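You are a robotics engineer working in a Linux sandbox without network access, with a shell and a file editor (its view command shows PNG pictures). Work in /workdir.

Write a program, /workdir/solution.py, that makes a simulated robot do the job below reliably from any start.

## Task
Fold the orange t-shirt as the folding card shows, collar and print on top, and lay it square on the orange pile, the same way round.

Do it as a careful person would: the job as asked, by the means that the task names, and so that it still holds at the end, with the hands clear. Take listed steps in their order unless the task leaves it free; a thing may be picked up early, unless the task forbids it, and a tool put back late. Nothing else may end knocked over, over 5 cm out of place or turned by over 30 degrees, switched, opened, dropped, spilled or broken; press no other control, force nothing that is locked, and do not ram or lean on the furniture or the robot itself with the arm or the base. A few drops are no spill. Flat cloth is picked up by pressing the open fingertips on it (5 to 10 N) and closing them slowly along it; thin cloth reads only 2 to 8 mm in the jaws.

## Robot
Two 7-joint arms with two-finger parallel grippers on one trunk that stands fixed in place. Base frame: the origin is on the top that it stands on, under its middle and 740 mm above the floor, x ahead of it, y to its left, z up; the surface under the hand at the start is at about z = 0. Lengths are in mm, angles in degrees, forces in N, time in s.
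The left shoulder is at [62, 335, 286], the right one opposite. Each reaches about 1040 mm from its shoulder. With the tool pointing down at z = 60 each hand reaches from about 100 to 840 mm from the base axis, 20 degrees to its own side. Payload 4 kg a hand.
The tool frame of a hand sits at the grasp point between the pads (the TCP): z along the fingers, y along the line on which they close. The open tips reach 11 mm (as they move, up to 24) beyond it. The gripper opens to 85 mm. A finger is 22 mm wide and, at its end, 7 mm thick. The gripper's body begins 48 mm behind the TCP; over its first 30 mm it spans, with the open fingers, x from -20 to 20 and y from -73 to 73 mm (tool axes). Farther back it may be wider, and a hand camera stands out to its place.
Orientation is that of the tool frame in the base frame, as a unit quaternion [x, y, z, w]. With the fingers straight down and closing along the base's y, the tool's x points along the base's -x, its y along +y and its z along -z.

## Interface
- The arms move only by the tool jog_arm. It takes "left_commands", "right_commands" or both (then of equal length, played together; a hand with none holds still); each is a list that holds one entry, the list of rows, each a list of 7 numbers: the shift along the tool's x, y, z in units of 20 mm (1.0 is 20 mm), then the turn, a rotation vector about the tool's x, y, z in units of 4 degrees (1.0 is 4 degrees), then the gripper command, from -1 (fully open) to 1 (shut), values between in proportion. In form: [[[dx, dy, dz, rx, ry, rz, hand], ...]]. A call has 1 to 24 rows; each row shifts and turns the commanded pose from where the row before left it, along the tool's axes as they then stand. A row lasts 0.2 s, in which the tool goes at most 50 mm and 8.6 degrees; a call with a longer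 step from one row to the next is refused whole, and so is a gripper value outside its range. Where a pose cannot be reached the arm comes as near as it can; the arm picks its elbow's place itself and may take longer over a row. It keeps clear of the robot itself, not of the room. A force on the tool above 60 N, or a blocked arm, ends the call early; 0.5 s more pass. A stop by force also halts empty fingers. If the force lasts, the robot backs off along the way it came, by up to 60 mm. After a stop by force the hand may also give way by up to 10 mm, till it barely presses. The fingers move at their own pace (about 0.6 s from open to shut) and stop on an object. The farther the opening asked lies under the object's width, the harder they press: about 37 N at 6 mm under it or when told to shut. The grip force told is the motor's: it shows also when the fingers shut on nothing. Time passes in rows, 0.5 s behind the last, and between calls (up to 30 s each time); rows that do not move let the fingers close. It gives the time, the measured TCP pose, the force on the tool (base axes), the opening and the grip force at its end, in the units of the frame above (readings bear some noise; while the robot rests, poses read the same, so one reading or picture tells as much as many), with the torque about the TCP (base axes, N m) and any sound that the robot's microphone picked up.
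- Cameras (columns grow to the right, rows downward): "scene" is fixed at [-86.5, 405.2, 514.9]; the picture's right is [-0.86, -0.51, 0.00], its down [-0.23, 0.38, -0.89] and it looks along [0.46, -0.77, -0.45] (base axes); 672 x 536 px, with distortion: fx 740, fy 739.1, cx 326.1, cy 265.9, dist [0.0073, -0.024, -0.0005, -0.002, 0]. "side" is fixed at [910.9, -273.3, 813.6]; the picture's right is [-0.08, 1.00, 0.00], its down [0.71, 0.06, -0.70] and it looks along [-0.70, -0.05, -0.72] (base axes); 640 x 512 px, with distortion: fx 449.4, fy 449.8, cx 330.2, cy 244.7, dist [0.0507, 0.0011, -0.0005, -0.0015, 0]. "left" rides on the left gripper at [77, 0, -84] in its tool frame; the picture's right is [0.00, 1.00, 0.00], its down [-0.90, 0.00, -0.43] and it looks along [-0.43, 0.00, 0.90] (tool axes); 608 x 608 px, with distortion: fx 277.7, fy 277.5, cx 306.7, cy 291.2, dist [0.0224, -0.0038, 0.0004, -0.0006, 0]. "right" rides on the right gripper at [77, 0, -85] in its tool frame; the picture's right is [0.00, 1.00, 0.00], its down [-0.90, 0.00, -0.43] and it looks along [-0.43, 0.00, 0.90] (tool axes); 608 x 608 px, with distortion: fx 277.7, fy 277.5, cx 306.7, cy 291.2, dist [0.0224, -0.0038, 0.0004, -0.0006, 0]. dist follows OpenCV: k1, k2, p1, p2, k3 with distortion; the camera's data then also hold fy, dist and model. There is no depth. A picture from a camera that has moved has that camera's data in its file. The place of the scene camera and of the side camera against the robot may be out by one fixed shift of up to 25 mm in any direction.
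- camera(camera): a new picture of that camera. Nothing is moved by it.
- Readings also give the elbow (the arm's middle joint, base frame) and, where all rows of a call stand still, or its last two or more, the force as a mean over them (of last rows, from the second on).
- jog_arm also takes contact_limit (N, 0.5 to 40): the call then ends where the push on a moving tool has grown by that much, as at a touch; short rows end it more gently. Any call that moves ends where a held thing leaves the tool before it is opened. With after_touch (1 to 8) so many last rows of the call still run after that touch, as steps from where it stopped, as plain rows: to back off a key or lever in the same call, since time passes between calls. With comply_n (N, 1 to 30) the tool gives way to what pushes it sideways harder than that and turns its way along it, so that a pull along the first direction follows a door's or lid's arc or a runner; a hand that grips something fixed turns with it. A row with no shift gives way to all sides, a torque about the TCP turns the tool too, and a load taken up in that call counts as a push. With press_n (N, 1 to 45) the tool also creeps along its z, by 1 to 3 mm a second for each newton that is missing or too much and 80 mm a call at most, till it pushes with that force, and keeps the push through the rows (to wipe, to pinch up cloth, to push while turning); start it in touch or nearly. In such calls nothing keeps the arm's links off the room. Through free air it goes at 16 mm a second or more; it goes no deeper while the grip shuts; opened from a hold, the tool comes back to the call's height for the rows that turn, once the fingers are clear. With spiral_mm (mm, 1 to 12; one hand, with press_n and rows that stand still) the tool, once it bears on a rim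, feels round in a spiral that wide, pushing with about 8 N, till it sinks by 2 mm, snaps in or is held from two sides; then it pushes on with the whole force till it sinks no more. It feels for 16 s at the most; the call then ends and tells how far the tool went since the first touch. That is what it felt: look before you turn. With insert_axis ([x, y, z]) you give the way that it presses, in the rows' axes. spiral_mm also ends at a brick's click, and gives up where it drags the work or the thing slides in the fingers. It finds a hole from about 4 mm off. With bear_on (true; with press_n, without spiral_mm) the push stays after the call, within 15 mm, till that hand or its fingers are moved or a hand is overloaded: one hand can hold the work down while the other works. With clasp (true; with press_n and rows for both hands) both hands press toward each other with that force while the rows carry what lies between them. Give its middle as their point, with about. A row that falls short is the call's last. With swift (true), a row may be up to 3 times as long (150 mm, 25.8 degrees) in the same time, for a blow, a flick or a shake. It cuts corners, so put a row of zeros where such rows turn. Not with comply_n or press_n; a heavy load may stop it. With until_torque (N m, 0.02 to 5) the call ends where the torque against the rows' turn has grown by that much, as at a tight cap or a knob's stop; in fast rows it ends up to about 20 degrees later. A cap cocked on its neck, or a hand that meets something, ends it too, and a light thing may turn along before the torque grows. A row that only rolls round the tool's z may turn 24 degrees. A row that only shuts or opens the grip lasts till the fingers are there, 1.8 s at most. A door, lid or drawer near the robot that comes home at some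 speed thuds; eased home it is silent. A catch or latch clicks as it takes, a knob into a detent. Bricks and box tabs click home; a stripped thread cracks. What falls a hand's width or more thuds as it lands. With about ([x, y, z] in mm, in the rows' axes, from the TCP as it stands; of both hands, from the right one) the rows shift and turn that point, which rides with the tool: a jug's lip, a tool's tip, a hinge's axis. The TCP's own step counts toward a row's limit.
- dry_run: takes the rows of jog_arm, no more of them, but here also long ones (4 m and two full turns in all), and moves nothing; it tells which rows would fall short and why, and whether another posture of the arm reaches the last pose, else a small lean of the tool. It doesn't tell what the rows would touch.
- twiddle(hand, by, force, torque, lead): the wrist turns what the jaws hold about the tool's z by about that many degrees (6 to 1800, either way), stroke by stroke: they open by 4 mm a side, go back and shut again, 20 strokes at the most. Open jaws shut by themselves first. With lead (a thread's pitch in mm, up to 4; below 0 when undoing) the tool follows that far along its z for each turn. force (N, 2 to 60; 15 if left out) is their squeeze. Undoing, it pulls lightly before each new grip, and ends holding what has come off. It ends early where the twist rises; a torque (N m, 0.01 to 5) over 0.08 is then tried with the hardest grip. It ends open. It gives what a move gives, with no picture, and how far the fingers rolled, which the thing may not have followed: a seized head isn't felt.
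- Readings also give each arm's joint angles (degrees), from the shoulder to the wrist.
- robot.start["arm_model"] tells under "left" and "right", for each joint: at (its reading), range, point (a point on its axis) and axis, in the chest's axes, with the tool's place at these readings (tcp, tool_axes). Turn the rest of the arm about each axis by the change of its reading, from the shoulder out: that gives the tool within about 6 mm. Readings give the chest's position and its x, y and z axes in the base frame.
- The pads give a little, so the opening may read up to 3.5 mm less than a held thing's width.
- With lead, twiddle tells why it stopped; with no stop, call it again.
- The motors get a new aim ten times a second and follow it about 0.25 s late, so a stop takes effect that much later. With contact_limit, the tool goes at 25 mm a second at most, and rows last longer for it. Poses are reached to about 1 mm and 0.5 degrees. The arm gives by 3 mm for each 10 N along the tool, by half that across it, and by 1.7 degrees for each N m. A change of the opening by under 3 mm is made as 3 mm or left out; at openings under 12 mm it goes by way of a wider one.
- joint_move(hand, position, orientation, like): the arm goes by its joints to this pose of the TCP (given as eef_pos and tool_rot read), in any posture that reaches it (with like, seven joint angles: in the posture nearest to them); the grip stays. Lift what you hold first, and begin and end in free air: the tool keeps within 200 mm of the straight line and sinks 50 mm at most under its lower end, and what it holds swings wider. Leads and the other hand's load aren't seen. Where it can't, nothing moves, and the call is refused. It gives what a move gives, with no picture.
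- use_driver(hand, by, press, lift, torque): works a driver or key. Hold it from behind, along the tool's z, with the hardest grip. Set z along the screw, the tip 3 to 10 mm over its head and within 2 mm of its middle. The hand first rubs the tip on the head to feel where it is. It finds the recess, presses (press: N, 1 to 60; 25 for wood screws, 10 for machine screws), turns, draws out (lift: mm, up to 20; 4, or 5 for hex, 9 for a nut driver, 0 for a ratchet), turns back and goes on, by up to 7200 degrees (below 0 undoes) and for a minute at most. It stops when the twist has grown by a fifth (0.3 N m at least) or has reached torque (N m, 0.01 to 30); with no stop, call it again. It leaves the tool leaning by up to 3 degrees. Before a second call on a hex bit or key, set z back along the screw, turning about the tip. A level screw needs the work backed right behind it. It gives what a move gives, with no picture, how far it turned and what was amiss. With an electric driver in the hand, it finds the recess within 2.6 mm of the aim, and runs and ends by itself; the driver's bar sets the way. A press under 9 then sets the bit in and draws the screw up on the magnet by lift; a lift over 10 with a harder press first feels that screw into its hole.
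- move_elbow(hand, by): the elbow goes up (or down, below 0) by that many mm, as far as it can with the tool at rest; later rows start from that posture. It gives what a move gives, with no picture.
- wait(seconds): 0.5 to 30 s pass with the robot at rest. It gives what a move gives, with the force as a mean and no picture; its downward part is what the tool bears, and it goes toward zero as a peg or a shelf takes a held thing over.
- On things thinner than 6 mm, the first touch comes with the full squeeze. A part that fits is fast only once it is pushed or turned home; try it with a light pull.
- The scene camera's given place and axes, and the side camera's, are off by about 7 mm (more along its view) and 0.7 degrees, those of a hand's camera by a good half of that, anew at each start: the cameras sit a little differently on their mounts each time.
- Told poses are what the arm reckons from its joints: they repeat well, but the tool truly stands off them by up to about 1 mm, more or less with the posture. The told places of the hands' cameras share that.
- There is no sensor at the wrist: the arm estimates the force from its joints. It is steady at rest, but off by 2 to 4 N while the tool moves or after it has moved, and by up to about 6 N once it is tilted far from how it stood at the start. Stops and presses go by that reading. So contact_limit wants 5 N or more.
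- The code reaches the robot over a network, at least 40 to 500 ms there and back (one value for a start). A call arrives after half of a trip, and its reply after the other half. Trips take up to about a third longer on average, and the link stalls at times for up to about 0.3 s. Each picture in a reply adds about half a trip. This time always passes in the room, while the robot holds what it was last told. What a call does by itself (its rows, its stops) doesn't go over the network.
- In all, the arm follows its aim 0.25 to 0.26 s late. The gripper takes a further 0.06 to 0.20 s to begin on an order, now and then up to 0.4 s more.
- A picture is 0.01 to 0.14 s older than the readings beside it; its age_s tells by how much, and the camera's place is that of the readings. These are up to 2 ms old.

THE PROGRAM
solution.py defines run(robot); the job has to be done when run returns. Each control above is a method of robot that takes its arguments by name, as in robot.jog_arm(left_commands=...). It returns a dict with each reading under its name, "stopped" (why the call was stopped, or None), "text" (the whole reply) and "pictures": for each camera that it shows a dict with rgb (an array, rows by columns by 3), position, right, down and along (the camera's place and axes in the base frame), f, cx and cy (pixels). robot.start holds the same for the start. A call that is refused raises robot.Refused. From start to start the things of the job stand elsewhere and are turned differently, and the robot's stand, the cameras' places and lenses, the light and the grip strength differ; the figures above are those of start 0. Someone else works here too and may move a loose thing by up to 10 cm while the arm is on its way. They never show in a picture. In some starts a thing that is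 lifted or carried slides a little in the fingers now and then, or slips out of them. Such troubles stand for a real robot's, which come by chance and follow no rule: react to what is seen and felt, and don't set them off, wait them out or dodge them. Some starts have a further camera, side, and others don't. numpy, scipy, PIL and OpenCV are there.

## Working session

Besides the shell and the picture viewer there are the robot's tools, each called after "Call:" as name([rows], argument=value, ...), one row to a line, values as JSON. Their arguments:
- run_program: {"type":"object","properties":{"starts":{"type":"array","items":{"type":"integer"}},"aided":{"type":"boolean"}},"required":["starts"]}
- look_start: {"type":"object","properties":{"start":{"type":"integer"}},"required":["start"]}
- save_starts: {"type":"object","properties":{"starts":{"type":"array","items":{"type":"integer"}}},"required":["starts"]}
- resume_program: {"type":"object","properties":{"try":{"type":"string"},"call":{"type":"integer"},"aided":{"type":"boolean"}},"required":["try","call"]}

Start 0 reads:
t: 0.0
left_eef_pos: [451.9, 84.7, 309.7]
left_tool_rot: [0.0, 1.0, 0.0, 0.0]
left_force: [0.0, 0.0, 0.0]
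left_ft_torque: [0.0, 0.0, 0.0]
left_opening: 85.2
left_finger_force: 0.0
left_joint angles: [17.6, 23.1, -21.9, 78.8, 8.5, 79.8, 140.6]
left_elbow: [217.0, 286.0, 674.1]
right_eef_pos: [435.4, -325.7, 288.9]
right_tool_rot: [-0.002, 1.0, -0.002, 0.002]
right_force: [0.0, 0.0, 0.0]
right_ft_torque: [0.0, 0.0, 0.0]
right_opening: 85.2
right_finger_force: 0.2
right_joint angles: [-52.2, 40.5, -93.4, 96.7, 40.8, 87.1, 135.5]
right_elbow: [215.0, -548.9, 610.0]
chest position: [0.0, -0.0, 285.8]
chest axes: [[1.0, -0.0002, 0.0], [0.0002, 1.0, 0.0], [0.0, 0.0, 1.0]]
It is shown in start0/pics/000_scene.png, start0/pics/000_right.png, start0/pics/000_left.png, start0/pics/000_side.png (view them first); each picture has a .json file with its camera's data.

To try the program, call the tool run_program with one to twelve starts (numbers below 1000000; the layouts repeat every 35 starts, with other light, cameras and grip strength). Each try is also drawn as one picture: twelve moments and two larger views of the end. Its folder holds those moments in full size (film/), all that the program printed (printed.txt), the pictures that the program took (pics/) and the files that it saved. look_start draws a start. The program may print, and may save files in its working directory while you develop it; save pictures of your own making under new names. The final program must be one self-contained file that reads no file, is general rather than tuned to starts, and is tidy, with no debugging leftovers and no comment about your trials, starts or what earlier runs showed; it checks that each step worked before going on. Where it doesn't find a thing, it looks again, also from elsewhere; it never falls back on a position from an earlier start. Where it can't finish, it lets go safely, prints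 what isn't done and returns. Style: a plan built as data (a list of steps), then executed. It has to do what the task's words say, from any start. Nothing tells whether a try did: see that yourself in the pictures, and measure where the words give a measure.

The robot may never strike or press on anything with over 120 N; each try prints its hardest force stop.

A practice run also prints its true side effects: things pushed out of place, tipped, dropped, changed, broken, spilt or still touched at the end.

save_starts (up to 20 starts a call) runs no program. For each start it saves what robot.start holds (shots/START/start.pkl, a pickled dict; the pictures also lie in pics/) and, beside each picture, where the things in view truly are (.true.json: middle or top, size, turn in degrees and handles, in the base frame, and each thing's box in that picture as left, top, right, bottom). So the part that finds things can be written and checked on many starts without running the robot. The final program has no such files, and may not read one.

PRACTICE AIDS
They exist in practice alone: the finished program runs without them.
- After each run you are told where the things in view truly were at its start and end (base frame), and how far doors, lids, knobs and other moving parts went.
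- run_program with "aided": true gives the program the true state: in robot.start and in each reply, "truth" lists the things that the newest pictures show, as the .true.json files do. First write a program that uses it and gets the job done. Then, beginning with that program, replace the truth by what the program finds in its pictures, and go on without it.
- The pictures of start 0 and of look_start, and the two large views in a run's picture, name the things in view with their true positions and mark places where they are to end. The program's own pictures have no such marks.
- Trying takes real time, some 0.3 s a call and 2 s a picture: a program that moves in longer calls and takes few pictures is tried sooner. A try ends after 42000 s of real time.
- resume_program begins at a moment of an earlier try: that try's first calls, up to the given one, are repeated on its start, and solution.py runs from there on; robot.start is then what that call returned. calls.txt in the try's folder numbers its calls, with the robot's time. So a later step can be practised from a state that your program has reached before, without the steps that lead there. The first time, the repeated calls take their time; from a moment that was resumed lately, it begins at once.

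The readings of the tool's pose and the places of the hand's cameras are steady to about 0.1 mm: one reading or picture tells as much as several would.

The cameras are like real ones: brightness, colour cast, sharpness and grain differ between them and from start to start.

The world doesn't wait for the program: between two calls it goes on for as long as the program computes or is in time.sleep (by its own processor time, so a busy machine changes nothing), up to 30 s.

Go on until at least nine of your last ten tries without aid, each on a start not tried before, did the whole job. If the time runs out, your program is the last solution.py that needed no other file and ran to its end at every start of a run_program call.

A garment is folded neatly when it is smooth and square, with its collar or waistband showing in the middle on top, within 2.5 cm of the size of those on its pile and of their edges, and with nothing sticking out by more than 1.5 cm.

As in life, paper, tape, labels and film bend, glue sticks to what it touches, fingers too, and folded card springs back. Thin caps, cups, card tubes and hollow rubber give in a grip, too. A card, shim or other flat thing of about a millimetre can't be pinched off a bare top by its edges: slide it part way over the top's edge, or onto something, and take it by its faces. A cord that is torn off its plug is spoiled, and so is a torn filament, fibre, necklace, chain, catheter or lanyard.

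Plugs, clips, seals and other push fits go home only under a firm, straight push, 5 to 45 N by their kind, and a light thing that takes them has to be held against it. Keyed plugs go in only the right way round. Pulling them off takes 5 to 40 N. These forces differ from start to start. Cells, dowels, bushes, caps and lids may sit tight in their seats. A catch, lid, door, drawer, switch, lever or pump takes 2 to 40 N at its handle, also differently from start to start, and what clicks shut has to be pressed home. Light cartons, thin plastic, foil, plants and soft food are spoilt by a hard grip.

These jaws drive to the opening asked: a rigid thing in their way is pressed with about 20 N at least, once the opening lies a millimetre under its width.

```bash
cd /workdir; ls -laR . | head -50; cat start0/pics/*.json; nproc; free -g; python3 -c "import cv2, scipy, numpy; print(cv2.__version__, scipy.__version__, numpy.__version__)"
```

```text
.:
total 16
drwxr-xr-x  4 agent agent 4096 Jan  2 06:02 .
drwxr-xr-x 22 root  root  4096 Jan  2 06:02 ..
drwxr-xr-x  2 agent agent 4096 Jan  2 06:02 pics
drwxr-xr-x  3 agent agent 4096 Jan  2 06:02 start0

./pics:
total 8
drwxr-xr-x 2 agent agent 4096 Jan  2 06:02 .
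drwxr-xr-x 4 agent agent 4096 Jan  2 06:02 ..

./start0:
total 12
drwxr-xr-x 3 agent agent 4096 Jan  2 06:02 .
drwxr-xr-x 4 agent agent 4096 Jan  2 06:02 ..
drwxr-xr-x 2 agent agent 4096 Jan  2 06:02 pics

./start0/pics:
total 1852
drwxr-xr-x 2 agent agent   4096 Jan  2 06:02 .
drwxr-xr-x 3 agent agent   4096 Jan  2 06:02 ..
-rw-r--r-- 1 agent agent    272 Jan  1  1970 000_left.json
-rw-r--r-- 1 agent agent 505337 Jan  1  1970 000_left.png
-rw-r--r-- 1 agent agent    273 Jan  1  1970 000_right.json
-rw-r--r-- 1 agent agent 520296 Jan  1  1970 000_right.png
-rw-r--r-- 1 agent agent    274 Jan  1  1970 000_scene.json
-rw-r--r-- 1 agent agent 442560 Jan  1  1970 000_scene.png
-rw-r--r-- 1 agent agent    274 Jan  1  1970 000_side.json
-rw-r--r-- 1 agent agent 392879 Jan  1  1970 000_side.png
{"position": [375.1, 85.9, 394.6], "right": [-0.0004, 1.0, -0.0018], "down": [0.9022, 0.0012, 0.4312], "along": [0.4312, -0.0015, -0.9022], "f": 277.7, "cx": 306.7, "cy": 291.2, "fy": 277.5, "dist": [0.0224, -0.0038, 0.0004, -0.0006, 0], "model": "radial", "age_s": 0.023}{"position": [358.5, -325.1, 372.0], "right": [-0.0043, 1.0, -0.0048], "down": [0.9012, 0.006, 0.4334], "along": [0.4334, -0.0025, -0.9012], "f": 277.7, "cx": 306.7, "cy": 291.2, "fy": 277.5, "dist": [0.0224, -0.0038, 0.0004, -0.0006, 0], "model": "radial", "age_s": 0.038}{"position": [-86.5, 405.2, 514.9], "right": [-0.8573, -0.5148, 0.0], "down": [-0.2309, 0.3845, -0.8938], "along": [0.4601, -0.7662, -0.4486], "f": 740.0, "cx": 326.1, "cy": 265.9, "fy": 739.1, "dist": [0.0073, -0.024, -0.0005, -0.002, 0], "model": "radial", "age_s": 0.041}{"position": [910.9, -273.3, 813.6], "right": [-0.0769, 0.997, 0.0], "down": [0.7143, 0.0551, -0.6976], "along": [-0.6956, -0.0537, -0.7165], "f": 449.4, "cx": 330.2, "cy": 244.7, "fy":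 449.8, "dist": [0.0507, 0.0011, -0.0005, -0.0015, 0], "model": "radial", "age_s": 0.052}2
               total        used        free      shared  buff/cache   available
Mem:               3           0           3           0           0           3
Swap:              0           0           0
4.12.0 1.16.1 2.3.5
```

View /workdir/start0/pics/000_scene.png

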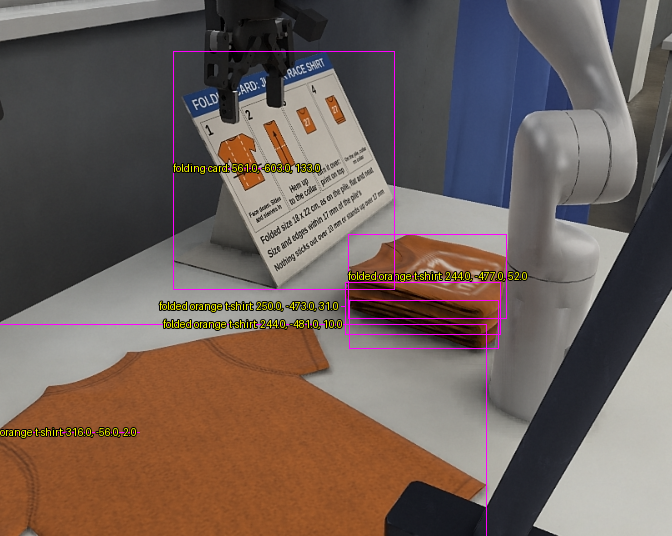

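View /workdir/start0/pics/000_side.png

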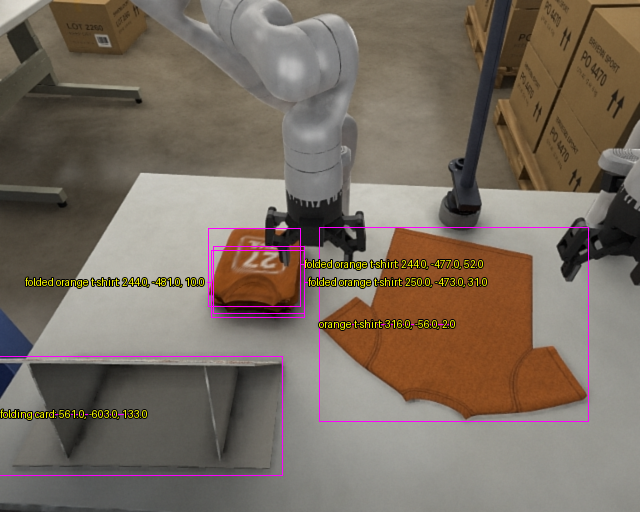

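View /workdir/start0/pics/000_left.png

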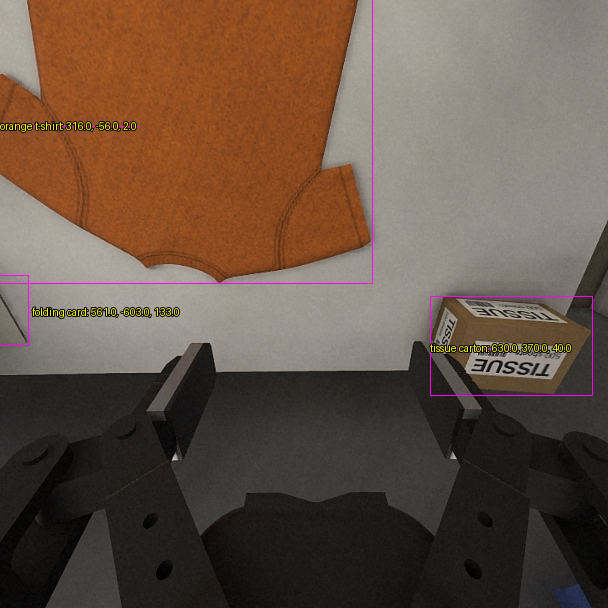

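View /workdir/start0/pics/000_right.png

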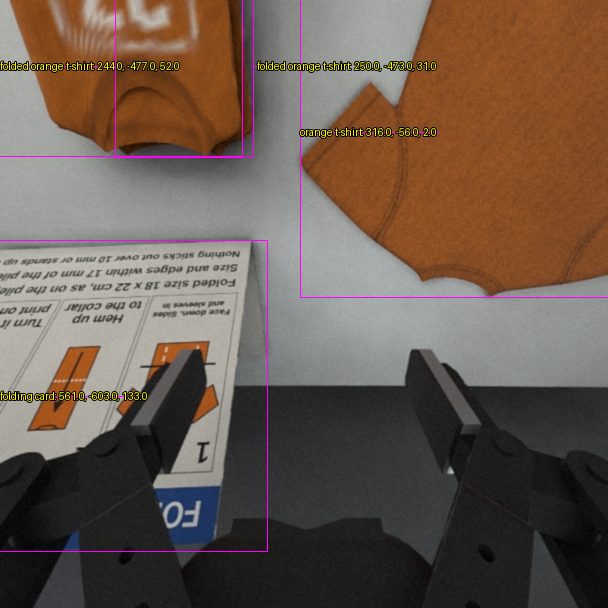

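Call:
save_starts(starts=[0,1,2,3,4,5,6,7,8,9,10,11,12,13,14,15,16,17,18,19])

```text
shots/0: start.pkl, pics/000_scene.true.json, pics/000_right.true.json, pics/000_left.true.json, pics/000_side.true.json
shots/1: start.pkl, pics/000_scene.true.json, pics/000_right.true.json, pics/000_left.true.json, pics/000_side.true.json
shots/2: start.pkl, pics/000_scene.true.json, pics/000_right.true.json, pics/000_left.true.json, pics/000_side.true.json
shots/3: start.pkl, pics/000_scene.true.json, pics/000_right.true.json, pics/000_left.true.json, pics/000_side.true.json
shots/4: start.pkl, pics/000_scene.true.json, pics/000_right.true.json, pics/000_left.true.json, pics/000_side.true.json
shots/5: start.pkl, pics/000_scene.true.json, pics/000_right.true.json, pics/000_left.true.json, pics/000_side.true.json
shots/6: start.pkl, pics/000_scene.true.json, pics/000_right.true.json, pics/000_left.true.json, pics/000_side.true.json
shots/7: start.pkl, pics/000_scene.true.json, pics/000_right.true.json, pics/000_left.true.json, pics/000_side.true.json
shots/8: start.pkl, pics/000_scene.true.json, pics/000_right.true.json, pics/000_left.true.json, pics/000_side.true.json
shots/9: start.pkl, pics/000_scene.true.json, pics/000_right.true.json, pics/000_left.true.json, pics/000_side.true.json
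shots/10: start.pkl, pics/000_scene.true.json, pics/000_right.true.json, pics/000_left.true.json, pics/000_side.true.json
shots/11: start.pkl, pics/000_scene.true.json, pics/000_right.true.json, pics/000_left.true.json, pics/000_side.true.json
shots/12: start.pkl, pics/000_scene.true.json, pics/000_right.true.json, pics/000_left.true.json, pics/000_side.true.json
shots/13: start.pkl, pics/000_scene.true.json, pics/000_right.true.json, pics/000_left.true.json, pics/000_side.true.json
shots/14: start.pkl, pics/000_scene.true.json, pics/000_right.true.json, pics/000_left.true.json, pics/000_side.true.json
shots/15: start.pkl, pics/000_scene.true.json, pics/000_right.true.json, pics/000_left.true.json, pics/000_side.true.json
shots/16: start.pkl, pics/000_scene.true.json, pics/000_right.true.json, pics/000_left.true.json, pics/000_side.true.json
shots/17: start.pkl, pics/000_scene.true.json, pics/000_right.true.json, pics/000_left.true.json, pics/000_side.true.json
shots/18: start.pkl, pics/000_scene.true.json, pics/000_right.true.json, pics/000_left.true.json, pics/000_side.true.json
shots/19: start.pkl, pics/000_scene.true.json, pics/000_right.true.json, pics/000_left.true.json, pics/000_side.true.json
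```

Call:
look_start(start=1)

```text
t: 0.0
left_eef_pos: [411.7, 204.6, 333.4]
left_tool_rot: [0.0, 1.0, 0.0, 0.0]
left_force: [0.0, 0.0, 0.0]
left_ft_torque: [0.0, 0.0, 0.0]
left_opening: 85.0
left_finger_force: 0.0
left_joint angles: [-29.6, 19.5, -67.0, 90.5, 18.1, 82.0, 141.2]
left_elbow: [172.9, 405.3, 684.0]
right_eef_pos: [436.7, -144.0, 274.6]
right_tool_rot: [0.0, 1.0, 0.0, 0.0]
right_force: [0.0, 0.0, 0.0]
right_ft_torque: [0.0, 0.0, 0.0]
right_opening: 85.0
right_finger_force: 0.0
right_joint angles: [0.0, 21.1, -36.6, 91.2, 13.0, 72.1, 141.1]
right_elbow: [208.2, -337.0, 679.8]
chest position: [-0.1, 0.1, 285.9]
chest axes: [[1.0, 0.0, 0.0], [0.0, 1.0, 0.0], [0.0, 0.0, 1.0]]
pictures: runs/002_start1/pics/000_scene.png, runs/002_start1/pics/000_right.png, runs/002_start1/pics/000_left.png, runs/002_start1/pics/000_side.png
```

```bash
cd /workdir; ls shots/0 shots/0/pics; cat shots/0/pics/000_side.true.json; echo; cat shots/0/pics/000_left.true.json; python3 -c "
import pickle
d=pickle.load(open('shots/0/start.pkl','rb'))
for k,v in d.items():
    if k=='pictures':
        for c,p in v.items(): print(c,{a:(b if a!='rgb' else b.shape) for a,b in p.items()})
    else: print(k,repr(v))
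"
```

```text
shots/0:
pics
start.pkl

shots/0/pics:
000_left.json
000_left.png
000_left.true.json
000_right.json
000_right.png
000_right.true.json
000_scene.json
000_scene.png
000_scene.true.json
000_side.json
000_side.png
000_side.true.json
{"time_s": 0.0, "things": [{"name": "orange t-shirt", "centre": [316.0, -56.0, 2.0], "corners": [[486.0, 164.0, 3.0], [129.0, 160.0, 2.0], [52.0, -164.0, 2.0], [370.0, -327.0, 3.0]], "top_z": 8.0, "own_corners": [[52.0, -164.0, 2.0], [129.0, 160.0, 2.0], [486.0, 164.0, 3.0], [370.0, -327.0, 3.0]], "lies_open": 1.0, "neck": [513.0, -102.0, 2.0], "box": [319, 227, 588, 421]}, {"name": "folded orange t-shirt", "centre": [244.0, -477.0, 52.0], "size": [189.0, 229.0, 21.0], "yaw": -92.0, "tilt": 0, "foot_top_z": [42.0, 62.0], "box": [208, 228, 300, 306]}, {"name": "folded orange t-shirt", "centre": [250.0, -473.0, 31.0], "size": [189.0, 229.0, 21.0], "yaw": -91.0, "tilt": 0, "foot_top_z": [18.0, 43.0], "box": [213, 246, 304, 313]}, {"name": "folding card", "centre": [561.0, -603.0, 133.0], "size": [420.0, 193.0, 265.0], "yaw": -87.0, "tilt": 0, "foot_top_z": [0.0, 265.0], "box": [-14, 356, 282, 475]}, {"name": "folded orange t-shirt", "centre": [244.0, -481.0, 10.0], "size": [189.0, 229.0, 21.0], "yaw": -93.0, "tilt": 0, "foot_top_z": [-2.0, 22.0], "box": [211, 250, 304, 317]}, {"name": "tissue carton", "centre": [630.0, 370.0, 40.0], "size": [160.0, 110.0, 80.0], "yaw": -95.0, "tilt": 0, "foot_top_z": [0.0, 80.0]}]}
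{"time_s": 0.0, "things": [{"name": "orange t-shirt", "centre": [316.0, -56.0, 2.0], "corners": [[486.0, 164.0, 3.0], [129.0, 160.0, 2.0], [52.0, -164.0, 2.0], [370.0, -327.0, 3.0]], "top_z": 8.0, "own_corners": [[52.0, -164.0, 2.0], [129.0, 160.0, 2.0], [486.0, 164.0, 3.0], [370.0, -327.0, 3.0]], "lies_open": 1.0, "neck": [513.0, -102.0, 2.0], "box": [-14, -29, 372, 283]}, {"name": "folded orange t-shirt", "centre": [244.0, -477.0, 52.0], "size": [189.0, 229.0, 21.0], "yaw": -92.0, "tilt": 0, "foot_top_z": [42.0, 62.0]}, {"name": "folded orange t-shirt", "centre": [250.0, -473.0, 31.0], "size": [189.0, 229.0, 21.0], "yaw": -91.0, "tilt": 0, "foot_top_z": [18.0, 43.0]}, {"name": "folding card", "centre": [561.0, -603.0, 133.0], "size": [420.0, 193.0, 265.0], "yaw": -87.0, "tilt": 0, "foot_top_z": [0.0, 265.0], "box": [-12, 275, 28, 345]}, {"name": "folded orange t-shirt", "centre": [244.0, -481.0, 10.0], "size": [189.0, 229.0, 21.0], "yaw": -93.0, "tilt": 0, "foot_top_z": [-2.0, 22.0]}, {"name": "tissue carton", "centre": [630.0, 370.0, 40.0], "size": [160.0, 110.0, 80.0], "yaw": -95.0, "tilt": 0, "foot_top_z": [0.0, 80.0], "box": [430, 296, 592, 395]}]}stopped None
text 't: 0.0\nleft_eef_pos: [451.9, 84.7, 309.7]\nleft_tool_rot: [0.0, 1.0, 0.0, 0.0]\nleft_force: [0.0, 0.0, 0.0]\nleft_ft_torque: [0.0, 0.0, 0.0]\nleft_opening: 85.2\nleft_finger_force: 0.0\nleft_joint angles: [17.6, 23.1, -21.9, 78.8, 8.5, 79.8, 140.6]\nleft_elbow: [217.0, 286.0, 674.1]\nright_eef_pos: [435.4, -325.7, 288.9]\nright_tool_rot: [-0.002, 1.0, -0.002, 0.002]\nright_force: [0.0, 0.0, 0.0]\nright_ft_torque: [0.0, 0.0, 0.0]\nright_opening: 85.2\nright_finger_force: 0.2\nright_joint angles: [-52.2, 40.5, -93.4, 96.7, 40.8, 87.1, 135.5]\nright_elbow: [215.0, -548.9, 610.0]\nchest position: [0.0, -0.0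, 285.8]\nchest axes: [[1.0, -0.0002, 0.0], [0.0002, 1.0, 0.0], [0.0, 0.0, 1.0]]'
t 0.0
left_eef_pos [451.9, 84.7, 309.7]
left_tool_rot [0.0, 1.0, 0.0, 0.0]
left_force [0.0, 0.0, 0.0]
left_ft_torque [0.0, 0.0, 0.0]
left_opening 85.2
left_finger_force 0.0
left_joint angles [17.6, 23.1, -21.9, 78.8, 8.5, 79.8, 140.6]
left_elbow [217.0, 286.0, 674.1]
right_eef_pos [435.4, -325.7, 288.9]
right_tool_rot [-0.002, 1.0, -0.002, 0.002]
right_force [0.0, 0.0, 0.0]
right_ft_torque [0.0, 0.0, 0.0]
right_opening 85.2
right_finger_force 0.2
right_joint angles [-52.2, 40.5, -93.4, 96.7, 40.8, 87.1, 135.5]
right_elbow [215.0, -548.9, 610.0]
chest position [0.0, -0.0, 285.8]
chest axes [[1.0, -0.0002, 0.0], [0.0002, 1.0, 0.0], [0.0, 0.0, 1.0]]
scene {'position': array([-86.5, 405.2, 514.9]), 'right': array([-0.8573, -0.5148,  0.    ]), 'down': array([-0.2309,  0.3845, -0.8938]), 'along': array([ 0.4601, -0.7662, -0.4486]), 'f': 740.0, 'cx': 326.1, 'cy': 265.9, 'fy': 739.1, 'dist': array([ 0.0073, -0.024 , -0.0005, -0.002 ,  0.    ]), 'model': 'radial', 'age_s': 0.041, 'rgb': (536, 672, 3)}
right {'position': array([ 358.5, -325.1,  372. ]), 'right': array([-0.0043,  1.    , -0.0048]), 'down': array([0.9012, 0.006 , 0.4334]), 'along': array([ 0.4334, -0.0025, -0.9012]), 'f': 277.7, 'cx': 306.7, 'cy': 291.2, 'fy': 277.5, 'dist': array([ 0.0224, -0.0038,  0.0004, -0.0006,  0.    ]), 'model': 'radial', 'age_s': 0.038, 'rgb': (608, 608, 3)}
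left {'position': array([375.1,  85.9, 394.6]), 'right': array([-4.0e-04,  1.0e+00, -1.8e-03]), 'down': array([0.9022, 0.0012, 0.4312]), 'along': array([ 0.4312, -0.0015, -0.9022]), 'f': 277.7, 'cx': 306.7, 'cy': 291.2, 'fy': 277.5, 'dist': array([ 0.0224, -0.0038,  0.0004, -0.0006,  0.    ]), 'model': 'radial', 'age_s': 0.023, 'rgb': (608, 608, 3)}
side {'position': array([ 910.9, -273.3,  813.6]), 'right': array([-0.0769,  0.997 ,  0.    ]), 'down': array([ 0.7143,  0.0551, -0.6976]), 'along': array([-0.6956, -0.0537, -0.7165]), 'f': 449.4, 'cx': 330.2, 'cy': 244.7, 'fy': 449.8, 'dist': array([ 0.0507,  0.0011, -0.0005, -0.0015,  0.    ]), 'model': 'radial', 'age_s': 0.052, 'rgb': (512, 640, 3)}
arm_model {'left': {'at': [17.56, 23.06, -21.9, 78.77, 8.54, 79.75, 140.59], 'range': [[-175.0, 175.0], [-126.0, 126.0], [-175.0, 175.0], [2.0, 145.0], [-175.0, 175.0], [-117.0, 117.0], [-175.0, 175.0]], 'point': [[60.0, 330.0, -128.3], [61.6, 335.1, 0.0], [142.1, 316.3, 193.6], [216.8, 286.5, 388.1], [371.4, 151.3, 352.1], [451.9, 85.1, 333.3], [451.9, 84.9, 165.9]], 'axis': [[0.0, 0.0, -1.0], [0.3018, 0.9534, 0.0], [0.3734, -0.1182, 0.9201], [0.6072, 0.781, -0.1461], [0.7606, -0.6245, -0.1772], [0.6346, 0.7728, 0.0001], [0.0006, -0.0004, -1.0]], 'slides': [False, False, False, False, False, False, False], 'tcp': [452.0, 84.8, 23.8], 'tool_axes': [[-1.0, -0.0004, -0.0006], [-0.0004, 1.0, -0.0004], [0.0006, -0.0004, -1.0]]}, 'right': {'at': [-52.16, 40.49, -93.4, 96.69, 40.75, 87.11, 135.46], 'range': [[-175.0, 175.0], [-126.0, 126.0], [-175.0, 175.0], [2.0, 145.0], [-175.0, 175.0], [-117.0, 117.0], [-175.0, 175.0]], 'point': [[60.0, -330.0, -128.3], [55.8, -333.3, 0.0], [134.5, -445.1, 160.0], [215.1, -549.4, 324.1], [359.6, -399.2, 317.8], [434.6, -324.6, 312.5], [435.0, -325.0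, 145.0]], 'axis': [[0.0, 0.0, 1.0], [0.7897, 0.6134, 0.0], [-0.3983, 0.5128, -0.7605], [-0.5126, 0.5631, 0.6482], [-0.709, -0.7034, 0.0503], [-0.7044, 0.7098, -0.0049], [-0.0035, 0.0034, 1.0]], 'slides': [False, False, False, False, False, False, False], 'tcp': [435.5, -325.5, 3.0], 'tool_axes': [[-1.0, -0.0042, -0.0035], [-0.0042, 1.0, -0.0035], [0.0035, -0.0034, -1.0]]}}
```

Call:
save_starts(starts=[20,21,22,23,24,25,26,27,28,29,30,31,32,33,34])

```text
shots/20: start.pkl, pics/000_scene.true.json, pics/000_right.true.json, pics/000_left.true.json, pics/000_side.true.json
shots/21: start.pkl, pics/000_scene.true.json, pics/000_right.true.json, pics/000_left.true.json, pics/000_side.true.json
shots/22: start.pkl, pics/000_scene.true.json, pics/000_right.true.json, pics/000_left.true.json, pics/000_side.true.json
shots/23: start.pkl, pics/000_scene.true.json, pics/000_right.true.json, pics/000_left.true.json, pics/000_side.true.json
shots/24: start.pkl, pics/000_scene.true.json, pics/000_right.true.json, pics/000_left.true.json, pics/000_side.true.json
shots/25: start.pkl, pics/000_scene.true.json, pics/000_right.true.json, pics/000_left.true.json, pics/000_side.true.json
shots/26: start.pkl, pics/000_scene.true.json, pics/000_right.true.json, pics/000_left.true.json, pics/000_side.true.json
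shots/27: start.pkl, pics/000_scene.true.json, pics/000_right.true.json, pics/000_left.true.json, pics/000_side.true.json
shots/28: start.pkl, pics/000_scene.true.json, pics/000_right.true.json, pics/000_left.true.json, pics/000_side.true.json
shots/29: start.pkl, pics/000_scene.true.json, pics/000_right.true.json, pics/000_left.true.json, pics/000_side.true.json
shots/30: start.pkl, pics/000_scene.true.json, pics/000_right.true.json, pics/000_left.true.json, pics/000_side.true.json
shots/31: start.pkl, pics/000_scene.true.json, pics/000_right.true.json, pics/000_left.true.json, pics/000_side.true.json
shots/32: start.pkl, pics/000_scene.true.json, pics/000_right.true.json, pics/000_left.true.json, pics/000_side.true.json
shots/33: start.pkl, pics/000_scene.true.json, pics/000_right.true.json, pics/000_left.true.json, pics/000_side.true.json
shots/34: start.pkl, pics/000_scene.true.json, pics/000_right.true.json, pics/000_left.true.json, pics/000_side.true.json
```

```bash
cd /workdir; mkdir -p dev view; cat > dev/list.py <<'E'
import pickle, json, glob, numpy as np
for s in range(35):
    d=pickle.load(open(f'shots/{s}/start.pkl','rb'))
    things={}
    T=json.load(open(f'shots/{s}/pics/000_left.true.json'))['things']
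    sh=[t for t in T if 'neck' in t][0]
    oc=np.array(sh['own_corners'])
    hem=(oc[0]+oc[1])/2; nk=np.array(sh['neck'])
    v=nk-hem
    print(s, list(d['pictures']), 'L',d['left_eef_pos'],'R',d['right_eef_pos'], 'sh', d['arm_model']['left']['point'][1],d['chest position'])
    print('   shirt',sh['name'],sh['centre'],'hemw %.0f len %.0f yaw %.0f'%(np.linalg.norm(oc[0]-oc[1]),np.linalg.norm(v),np.degrees(np.arctan2(v[1],v[0]))), 'span %.0f'%np.linalg.norm(oc[2]-oc[3]),'top',sh['top_z'],sh['lies_open'])
    pile=[t for t in T if t['name'].startswith('folded')]
    pile.sort(key=lambda t:-t['centre'][2])
    print('   pile',len(pile),pile[0]['name'],pile[0]['centre'],pile[0]['size'],pile[0]['yaw'],pile[0]['foot_top_z'])
    print('   other',[(t['name'],t['centre'],t.get('yaw')) for t in T if not t['name'].startswith('folded') and 'neck' not in t])
E
python3 dev/list.py
```

```text
0 ['scene', 'right', 'left', 'side'] L [451.9, 84.7, 309.7] R [435.4, -325.7, 288.9] sh [61.6, 335.1, 0.0] [0.0, -0.0, 285.8]
   shirt orange t-shirt [316.0, -56.0, 2.0] hemw 333 len 434 yaw -13 span 505 top 8.0 1.0
   pile 3 folded orange t-shirt [244.0, -477.0, 52.0] [189.0, 229.0, 21.0] -92.0 [42.0, 62.0]
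   other [('folding card', [561.0, -603.0, 133.0], -87.0), ('tissue carton', [630.0, 370.0, 40.0], -95.0)]
1 ['scene', 'right', 'left', 'side'] L [411.7, 204.6, 333.4] R [436.7, -144.0, 274.6] sh [57.3, 334.7, 0.0] [-0.1, 0.1, 285.9]
   shirt orange t-shirt [384.0, 25.0, 2.0] hemw 334 len 435 yaw 6 span 504 top 8.0 1.0
   pile 3 folded orange t-shirt [357.0, -449.0, 52.0] [189.0, 229.0, 21.0] -118.0 [42.0, 62.0]
   other []
2 ['scene', 'right', 'left', 'side'] L [534.9, 94.8, 266.0] R [442.3, -314.9, 307.8] sh [61.0, 335.3, 0.0] [0.1, -0.1, 285.8]
   shirt orange t-shirt [364.0, -50.0, 2.0] hemw 332 len 434 yaw -8 span 505 top 8.0 1.0
   pile 2 folded orange t-shirt [160.0, -528.0, 52.0] [189.0, 229.0, 21.0] -97.0 [42.0, 62.0]
   other [('tissue carton', [630.0, 370.0, 40.0], -95.0), ('folding card', [554.0, -590.0, 133.0], -93.0)]
3 ['scene', 'right', 'left', 'side'] L [445.3, 115.8, 288.4] R [480.4, -253.0, 239.7] sh [60.6, 335.3, 0.0] [0.0, -0.1, 286.0]
   shirt orange t-shirt [339.0, 24.0, 2.0] hemw 333 len 435 yaw 39 span 504 top 8.0 1.0
   pile 3 folded orange t-shirt [528.0, -450.0, 52.0] [189.0, 229.0, 21.0] -73.0 [42.0, 62.0]
   other [('folding card', [866.0, -286.0, 133.0], -40.0)]
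4 ['scene', 'right', 'left', 'side'] L [455.3, 64.4, 274.9] R [514.2, -500.6, 297.2] sh [61.8, 335.1, 0.0] [-0.0, 0.1, 285.8]
   shirt orange t-shirt [270.0, -91.0, 2.0] hemw 333 len 434 yaw 46 span 504 top 9.0 1.0
   pile 3 folded orange t-shirt [396.0, -445.0, 52.0] [189.0, 229.0, 21.0] -50.0 [42.0, 62.0]
   other [('folding card', [872.0, -356.0, 133.0], -42.0)]
5 ['scene', 'right', 'left', 'side'] L [456.5, 52.7, 269.0] R [438.9, -400.0, 246.2] sh [62.2, 334.9, 0.0] [-0.1, 0.1, 285.8]
   shirt orange t-shirt [267.0, -74.0, 2.0] hemw 333 len 435 yaw 53 span 504 top 8.0 1.0
   pile 3 folded orange t-shirt [409.0, -448.0, 52.0] [189.0, 229.0, 21.0] -26.0 [42.0, 62.0]
   other [('folding card', [798.0, -305.0, 133.0], -43.0)]
6 ['scene', 'right', 'left', 'side'] L [375.7, 21.5, 271.7] R [477.5, -406.0, 257.0] sh [63.4, 334.2, 0.0] [-0.2, 0.1, 285.9]
   shirt orange t-shirt [261.0, -87.0, 2.0] hemw 333 len 435 yaw 42 span 505 top 8.0 1.0
   pile 3 folded orange t-shirt [420.0, -413.0, 52.0] [189.0, 229.0, 21.0] -61.0 [42.0, 62.0]
   other [('folding card', [885.0, -314.0, 133.0], -46.0)]
7 ['scene', 'right', 'left', 'side'] L [426.4, 171.4, 339.1] R [494.1, -225.6, 252.5] sh [60.3, 335.4, 0.0] [-0.3, 0.0, 285.8]
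   shirt orange t-shirt [294.0, 18.0, 2.0] hemw 333 len 434 yaw 61 span 504 top 8.0 1.0
   pile 3 folded orange t-shirt [532.0, -405.0, 52.0] [189.0, 229.0, 21.0] -41.0 [42.0, 62.0]
   other [('folding card', [819.0, -191.0, 133.0], -43.0)]
8 ['scene', 'right', 'left', 'side'] L [375.6, 20.5, 254.8] R [418.1, -347.6, 301.5] sh [63.7, 333.9, 0.0] [0.1, 0.1, 285.8]
   shirt orange t-shirt [380.0, -46.0, 2.0] hemw 333 len 435 yaw -12 span 505 top 8.0 1.0
   pile 3 folded orange t-shirt [188.0, -517.0, 52.0] [189.0, 229.0, 21.0] -97.0 [42.0, 62.0]
   other [('folding card', [577.0, -629.0, 133.0], -87.0)]
9 ['scene', 'right', 'left', 'side'] L [499.9, 213.0, 296.1] R [431.7, -158.1, 291.4] sh [57.9, 334.9, 0.0] [-0.2, 0.1, 285.8]
   shirt orange t-shirt [432.0, 35.0, 2.0] hemw 333 len 434 yaw -3 span 505 top 8.0 1.0
   pile 3 folded orange t-shirt [295.0, -418.0, 52.0] [189.0, 229.0, 21.0] -102.0 [42.0, 62.0]
   other [('tissue carton', [680.0, 470.0, 40.0], -95.0)]
10 ['scene', 'right', 'left', 'side'] L [443.4, 122.4, 327.2] R [455.8, -296.4, 244.3] sh [60.3, 335.4, 0.0] [-0.1, 0.1, 285.8]
   shirt orange t-shirt [352.0, 28.0, 2.0] hemw 333 len 435 yaw 47 span 504 top 8.0 1.0
   pile 3 folded orange t-shirt [479.0, -467.0, 52.0] [189.0, 229.0, 21.0] -32.0 [42.0, 62.0]
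   other [('folding card', [843.0, -267.0, 133.0], -45.0)]
11 ['scene', 'right', 'left', 'side'] L [450.5, 90.8, 314.7] R [480.4, -253.0, 243.2] sh [61.7, 335.1, 0.0] [-0.1, 0.2, 285.7]
   shirt orange t-shirt [290.0, -15.0, 2.0] hemw 333 len 434 yaw 56 span 505 top 8.0 1.0
   pile 3 folded orange t-shirt [510.0, -352.0, 52.0] [189.0, 229.0, 21.0] -20.0 [42.0, 62.0]
   other [('folding card', [848.0, -252.0, 133.0], -45.0)]
12 ['scene', 'right', 'left', 'side'] L [444.5, 116.9, 294.9] R [476.1, -262.4, 239.4] sh [60.6, 335.3, 0.0] [-0.1, -0.1, 285.9]
   shirt orange t-shirt [390.0, 6.0, 2.0] hemw 333 len 435 yaw 4 span 504 top 11.0 1.0
   pile 3 folded orange t-shirt [292.0, -399.0, 52.0] [189.0, 229.0, 21.0] -82.0 [42.0, 62.0]
   other [('folding card', [633.0, -591.0, 133.0], -96.0)]
13 ['scene', 'right', 'left', 'side'] L [461.8, 285.5, 252.1] R [446.4, -110.8, 254.2] sh [56.5, 334.1, 0.0] [0.0, -0.2, 285.8]
   shirt orange t-shirt [352.0, 76.0, 2.0] hemw 332 len 435 yaw 11 span 505 top 8.0 1.0
   pile 3 folded orange t-shirt [272.0, -337.0, 52.0] [189.0, 229.0, 21.0] -105.0 [42.0, 62.0]
   other [('tissue carton', [680.0, 520.0, 40.0], -95.0), ('folding card', [608.0, -440.0, 133.0], -85.0)]
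14 ['scene', 'right', 'left', 'side'] L [442.8, 122.9, 310.5] R [464.1, -283.5, 252.8] sh [60.3, 335.4, 0.0] [0.1, 0.0, 285.7]
   shirt orange t-shirt [348.0, -7.0, 2.0] hemw 333 len 435 yaw 43 span 504 top 8.0 1.0
   pile 3 folded orange t-shirt [440.0, -351.0, 52.0] [189.0, 229.0, 21.0] -54.0 [42.0, 62.0]
   other [('folding card', [827.0, -222.0, 133.0], -53.0)]
15 ['scene', 'right', 'left', 'side'] L [478.8, 257.2, 293.2] R [439.9, -132.1, 304.5] sh [57.3, 334.7, 0.0] [0.2, 0.1, 285.7]
   shirt orange t-shirt [380.0, 92.0, 2.0] hemw 333 len 434 yaw -7 span 504 top 9.0 1.0
   pile 3 folded orange t-shirt [267.0, -327.0, 52.0] [189.0, 229.0, 21.0] -95.0 [42.0, 62.0]
   other [('tissue carton', [680.0, 520.0, 40.0], -95.0), ('folding card', [620.0, -456.0, 133.0], -85.0)]
16 ['scene', 'right', 'left', 'side'] L [536.8, 86.4, 325.4] R [453.3, -299.9, 340.8] sh [61.0, 335.3, 0.0] [-0.0, 0.0, 285.8]
   shirt orange t-shirt [429.0, -88.0, 2.0] hemw 333 len 434 yaw 7 span 504 top 8.0 1.0
   pile 3 folded orange t-shirt [259.0, -509.0, 52.0] [189.0, 229.0, 21.0] -74.0 [42.0, 62.0]
   other [('tissue carton', [680.0, 370.0, 40.0], -95.0), ('folding card', [616.0, -618.0, 133.0], -90.0)]
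17 ['scene', 'right', 'left', 'side'] L [414.1, 199.7, 328.5] R [415.2, -198.0, 332.8] sh [59.7, 335.4, 0.0] [0.0, -0.1, 285.9]
   shirt orange t-shirt [348.0, 52.0, 2.0] hemw 333 len 434 yaw 7 span 505 top 8.0 1.0
   pile 3 folded orange t-shirt [278.0, -424.0, 52.0] [189.0, 229.0, 21.0] -83.0 [42.0, 62.0]
   other []
18 ['scene', 'right', 'left', 'side'] L [449.8, 95.8, 252.5] R [452.7, -301.1, 294.2] sh [61.0, 335.3, 0.0] [0.2, 0.1, 285.7]
   shirt orange t-shirt [460.0, -86.0, 2.0] hemw 334 len 434 yaw 10 span 504 top 9.0 1.0
   pile 3 folded orange t-shirt [277.0, -466.0, 52.0] [189.0, 229.0, 21.0] -116.0 [42.0, 62.0]
   other [('folding card', [653.0, -601.0, 133.0], -91.0), ('tissue carton', [680.0, 370.0, 40.0], -95.0)]
19 ['scene', 'right', 'left', 'side'] L [480.0, 256.1, 263.4] R [450.6, -91.8, 278.5] sh [57.2, 334.6, 0.0] [0.1, 0.0, 285.7]
   shirt orange t-shirt [373.0, 103.0, 2.0] hemw 333 len 435 yaw 2 span 505 top 8.0 1.0
   pile 3 folded orange t-shirt [313.0, -332.0, 52.0] [189.0, 229.0, 21.0] -57.0 [42.0, 62.0]
   other [('tissue carton', [680.0, 520.0, 40.0], -95.0)]
20 ['scene', 'right', 'left', 'side'] L [452.2, 87.0, 235.8] R [457.6, -294.3, 271.8] sh [61.3, 335.2, 0.0] [-0.1, -0.0, 285.9]
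   shirt orange t-shirt [328.0, -106.0, 2.0] hemw 333 len 434 yaw 29 span 505 top 8.0 1.0
   pile 3 folded orange t-shirt [519.0, -477.0, 52.0] [189.0, 229.0, 21.0] -25.0 [42.0, 62.0]
   other [('tissue carton', [254.0, 424.0, 40.0], -50.0)]
21 ['scene', 'right', 'left', 'side'] L [443.5, 121.0, 293.7] R [484.3, -247.5, 288.8] sh [60.3, 335.4, 0.0] [0.2, 0.1, 285.9]
   shirt orange t-shirt [307.0, -17.0, 2.0] hemw 333 len 434 yaw 53 span 504 top 8.0 1.0
   pile 3 folded orange t-shirt [449.0, -402.0, 52.0] [189.0, 229.0, 21.0] -17.0 [42.0, 62.0]
   other [('folding card', [868.0, -284.0, 133.0], -42.0)]
22 ['scene', 'right', 'left', 'side'] L [473.7, 265.8, 327.7] R [436.1, -146.0, 294.8] sh [57.3, 334.7, 0.0] [-0.1, -0.1, 285.8]
   shirt orange t-shirt [349.0, 75.0, 2.0] hemw 333 len 434 yaw -8 span 505 top 9.0 1.0
   pile 3 folded orange t-shirt [264.0, -324.0, 52.0] [189.0, 229.0, 21.0] -70.0 [42.0, 62.0]
   other [('folding card', [599.0, -470.0, 133.0], -91.0), ('tissue carton', [680.0, 520.0, 40.0], -95.0)]
23 ['scene', 'right', 'left', 'side'] L [443.3, 122.3, 333.6] R [481.6, -252.3, 302.5] sh [60.8, 335.3, 0.0] [0.2, 0.1, 285.9]
   shirt orange t-shirt [343.0, 41.0, 2.0] hemw 333 len 435 yaw 39 span 504 top 9.0 1.0
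   pile 3 folded orange t-shirt [504.0, -470.0, 52.0] [189.0, 229.0, 21.0] -29.0 [42.0, 62.0]
   other [('folding card', [826.0, -228.0, 133.0], -41.0)]
24 ['scene', 'right', 'left', 'side'] L [480.8, 253.4, 238.6] R [447.0, -108.1, 275.3] sh [58.2, 335.1, 0.0] [0.1, -0.1, 285.8]
   shirt orange t-shirt [428.0, 83.0, 2.0] hemw 333 len 435 yaw -1 span 505 top 9.0 1.0
   pile 3 folded orange t-shirt [301.0, -358.0, 52.0] [189.0, 229.0, 21.0] -101.0 [42.0, 62.0]
   other [('tissue carton', [680.0, 520.0, 40.0], -95.0)]
25 ['scene', 'right', 'left', 'side'] L [425.4, 174.5, 263.9] R [487.5, -239.7, 317.7] sh [59.5, 335.4, 0.0] [-0.1, 0.0, 286.0]
   shirt orange t-shirt [358.0, 36.0, 2.0] hemw 332 len 435 yaw 36 span 503 top 8.0 1.0
   pile 3 folded orange t-shirt [470.0, -414.0, 52.0] [189.0, 229.0, 21.0] -44.0 [42.0, 62.0]
   other [('folding card', [826.0, -229.0, 133.0], -50.0)]
26 ['scene', 'right', 'left', 'side'] L [542.8, 25.9, 283.7] R [496.9, -355.9, 303.5] sh [62.0, 335.0, 0.0] [-0.2, 0.1, 285.7]
   shirt orange t-shirt [333.0, -84.0, 2.0] hemw 332 len 435 yaw -8 span 504 top 9.0 1.0Traceback (most recent call last):
  File "/workdir/dev/list.py", line 14, in <module>
    print('   pile',len(pile),pile[0]['name'],pile[0]['centre'],pile[0]['size'],pile[0]['yaw'],pile[0]['foot_top_z'])
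                              ~~~~^^^
IndexError: list index out of range
```

```bash
cd /workdir; cat > dev/list.py <<'E'
import pickle, json, glob, numpy as np
for s in range(35):
    d=pickle.load(open(f'shots/{s}/start.pkl','rb'))
    things={}
    for f in glob.glob(f'shots/{s}/pics/*.true.json'):
        for t in json.load(open(f))['things']: things[(t['name'],tuple(t['centre']))]=t
    T=list(things.values())
    sh=[t for t in T if 'neck' in t][0]
    oc=np.array(sh['own_corners'])
    hem=(oc[0]+oc[1])/2; nk=np.array(sh['neck'])
    v=nk-hem
    pile=[t for t in T if t['name'].startswith('folded')]
    pile.sort(key=lambda t:-t['centre'][2])
    sy=np.degrees(np.arctan2(v[1],v[0]))
    print(s, len(d['pictures']),'shirt',sh['centre'][:2],'yaw %.0f'%sy,'pile',len(pile),(pile[0]['centre'],pile[0]['yaw']+90, 'rel %.0f'%(pile[0]['yaw']+90-sy)) if pile else None,[(t['name'][:6],t['centre'][:2],t.get('yaw')) for t in T if not t['name'].startswith('folded') and 'neck' not in t])
E
python3 dev/list.py
cat > dev/sheet.py <<'E'
import pickle, sys, numpy as np, cv2
def sheet(starts,cams,out,h=330,cols=4):
    ims=[]
    for s in starts:
        d=pickle.load(open(f'shots/{s}/start.pkl','rb'))
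        for c in cams:
            if c in d['pictures']:
                im=d['pictures'][c]['rgb'][:,:,::-1]
                im=cv2.resize(im,(400,h),interpolation=cv2.INTER_AREA)
            else: im=np.zeros((h,400,3),np.uint8)
            im=im.copy(); cv2.putText(im,f'{s} {c}',(5,20),0,0.7,(0,255,0),2)
            ims.append(im)
    while len(ims)%cols: ims.append(np.zeros_like(ims[0]))
    cv2.imwrite(out,np.vstack([np.hstack(ims[i:i+cols]) for i in range(0,len(ims),cols)]))
sheet([1,3,4,7],['scene','side','left','right'],'view/a.png')
sheet(range(8,24),['scene'],'view/b.png')
E
python3 dev/sheet.py
```

```text
0 4 shirt [316.0, -56.0] yaw -13 pile 3 ([244.0, -477.0, 52.0], -2.0, 'rel 11') [('foldin', [561.0, -603.0], -87.0), ('tissue', [630.0, 370.0], -95.0)]
1 4 shirt [384.0, 25.0] yaw 6 pile 3 ([357.0, -449.0, 52.0], -28.0, 'rel -34') []
2 4 shirt [364.0, -50.0] yaw -8 pile 2 ([160.0, -528.0, 52.0], -7.0, 'rel 1') [('tissue', [630.0, 370.0], -95.0), ('foldin', [554.0, -590.0], -93.0)]
3 4 shirt [339.0, 24.0] yaw 39 pile 3 ([528.0, -450.0, 52.0], 17.0, 'rel -22') [('foldin', [866.0, -286.0], -40.0)]
4 4 shirt [270.0, -91.0] yaw 46 pile 3 ([396.0, -445.0, 52.0], 40.0, 'rel -6') [('foldin', [872.0, -356.0], -42.0)]
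5 4 shirt [267.0, -74.0] yaw 53 pile 3 ([409.0, -448.0, 52.0], 64.0, 'rel 11') [('foldin', [798.0, -305.0], -43.0)]
6 4 shirt [261.0, -87.0] yaw 42 pile 3 ([420.0, -413.0, 52.0], 29.0, 'rel -13') [('foldin', [885.0, -314.0], -46.0)]
7 4 shirt [294.0, 18.0] yaw 61 pile 3 ([532.0, -405.0, 52.0], 49.0, 'rel -12') [('foldin', [819.0, -191.0], -43.0)]
8 4 shirt [380.0, -46.0] yaw -12 pile 3 ([188.0, -517.0, 52.0], -7.0, 'rel 5') [('foldin', [577.0, -629.0], -87.0)]
9 4 shirt [432.0, 35.0] yaw -3 pile 3 ([295.0, -418.0, 52.0], -12.0, 'rel -9') [('tissue', [680.0, 470.0], -95.0)]
10 4 shirt [352.0, 28.0] yaw 47 pile 3 ([479.0, -467.0, 52.0], 58.0, 'rel 11') [('foldin', [843.0, -267.0], -45.0)]
11 4 shirt [290.0, -15.0] yaw 56 pile 3 ([510.0, -352.0, 52.0], 70.0, 'rel 14') [('foldin', [848.0, -252.0], -45.0)]
12 4 shirt [390.0, 6.0] yaw 4 pile 3 ([292.0, -399.0, 52.0], 8.0, 'rel 4') [('foldin', [633.0, -591.0], -96.0)]
13 4 shirt [352.0, 76.0] yaw 11 pile 3 ([272.0, -337.0, 52.0], -15.0, 'rel -26') [('tissue', [680.0, 520.0], -95.0), ('foldin', [608.0, -440.0], -85.0)]
14 4 shirt [348.0, -7.0] yaw 43 pile 3 ([440.0, -351.0, 52.0], 36.0, 'rel -7') [('foldin', [827.0, -222.0], -53.0)]
15 4 shirt [380.0, 92.0] yaw -7 pile 3 ([267.0, -327.0, 52.0], -5.0, 'rel 2') [('tissue', [680.0, 520.0], -95.0), ('foldin', [620.0, -456.0], -85.0)]
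16 4 shirt [429.0, -88.0] yaw 7 pile 3 ([259.0, -509.0, 52.0], 16.0, 'rel 9') [('tissue', [680.0, 370.0], -95.0), ('foldin', [616.0, -618.0], -90.0)]
17 4 shirt [348.0, 52.0] yaw 7 pile 3 ([278.0, -424.0, 52.0], 7.0, 'rel -0') []
18 4 shirt [460.0, -86.0] yaw 10 pile 3 ([277.0, -466.0, 52.0], -26.0, 'rel -36') [('foldin', [653.0, -601.0], -91.0), ('tissue', [680.0, 370.0], -95.0)]
19 4 shirt [373.0, 103.0] yaw 2 pile 3 ([313.0, -332.0, 52.0], 33.0, 'rel 31') [('tissue', [680.0, 520.0], -95.0)]
20 4 shirt [328.0, -106.0] yaw 29 pile 3 ([519.0, -477.0, 52.0], 65.0, 'rel 36') [('tissue', [254.0, 424.0], -50.0)]
21 4 shirt [307.0, -17.0] yaw 53 pile 3 ([449.0, -402.0, 52.0], 73.0, 'rel 20') [('foldin', [868.0, -284.0], -42.0)]
22 4 shirt [349.0, 75.0] yaw -8 pile 3 ([264.0, -324.0, 52.0], 20.0, 'rel 28') [('foldin', [599.0, -470.0], -91.0), ('tissue', [680.0, 520.0], -95.0)]
23 4 shirt [343.0, 41.0] yaw 39 pile 3 ([504.0, -470.0, 52.0], 61.0, 'rel 22') [('foldin', [826.0, -228.0], -41.0)]
24 4 shirt [428.0, 83.0] yaw -1 pile 3 ([301.0, -358.0, 52.0], -11.0, 'rel -10') [('tissue', [680.0, 520.0], -95.0)]
25 4 shirt [358.0, 36.0] yaw 36 pile 3 ([470.0, -414.0, 52.0], 46.0, 'rel 10') [('foldin', [826.0, -229.0], -50.0)]
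26 4 shirt [333.0, -84.0] yaw -8 pile 0 None [('foldin', [589.0, -565.0], -94.0), ('tissue', [630.0, 370.0], -95.0)]
27 4 shirt [339.0, 21.0] yaw 48 pile 3 ([450.0, -359.0, 52.0], 79.0, 'rel 31') [('foldin', [858.0, -254.0], -51.0)]
28 4 shirt [319.0, -7.0] yaw 58 pile 3 ([544.0, -382.0, 52.0], 26.0, 'rel -32') [('foldin', [856.0, -283.0], -48.0)]
29 4 shirt [294.0, -39.0] yaw 56 pile 3 ([490.0, -461.0, 52.0], 51.0, 'rel -5') [('foldin', [886.0, -248.0], -46.0)]
30 4 shirt [278.0, -82.0] yaw 45 pile 3 ([515.0, -462.0, 52.0], 72.0, 'rel 27') [('foldin', [842.0, -222.0], -50.0)]
31 4 shirt [342.0, 104.0] yaw -9 pile 2 ([277.0, -407.0, 52.0], -9.0, 'rel -0') [('tissue', [630.0, 520.0], -95.0), ('foldin', [577.0, -466.0], -92.0)]
32 4 shirt [417.0, -22.0] yaw -1 pile 3 ([302.0, -382.0, 52.0], -3.0, 'rel -2') []
33 4 shirt [419.0, -25.0] yaw -16 pile 3 ([272.0, -437.0, 52.0], -25.0, 'rel -9') []
34 4 shirt [290.0, -67.0] yaw 45 pile 3 ([533.0, -460.0, 52.0], 67.0, 'rel 22') [('foldin', [831.0, -224.0], -40.0)]
```

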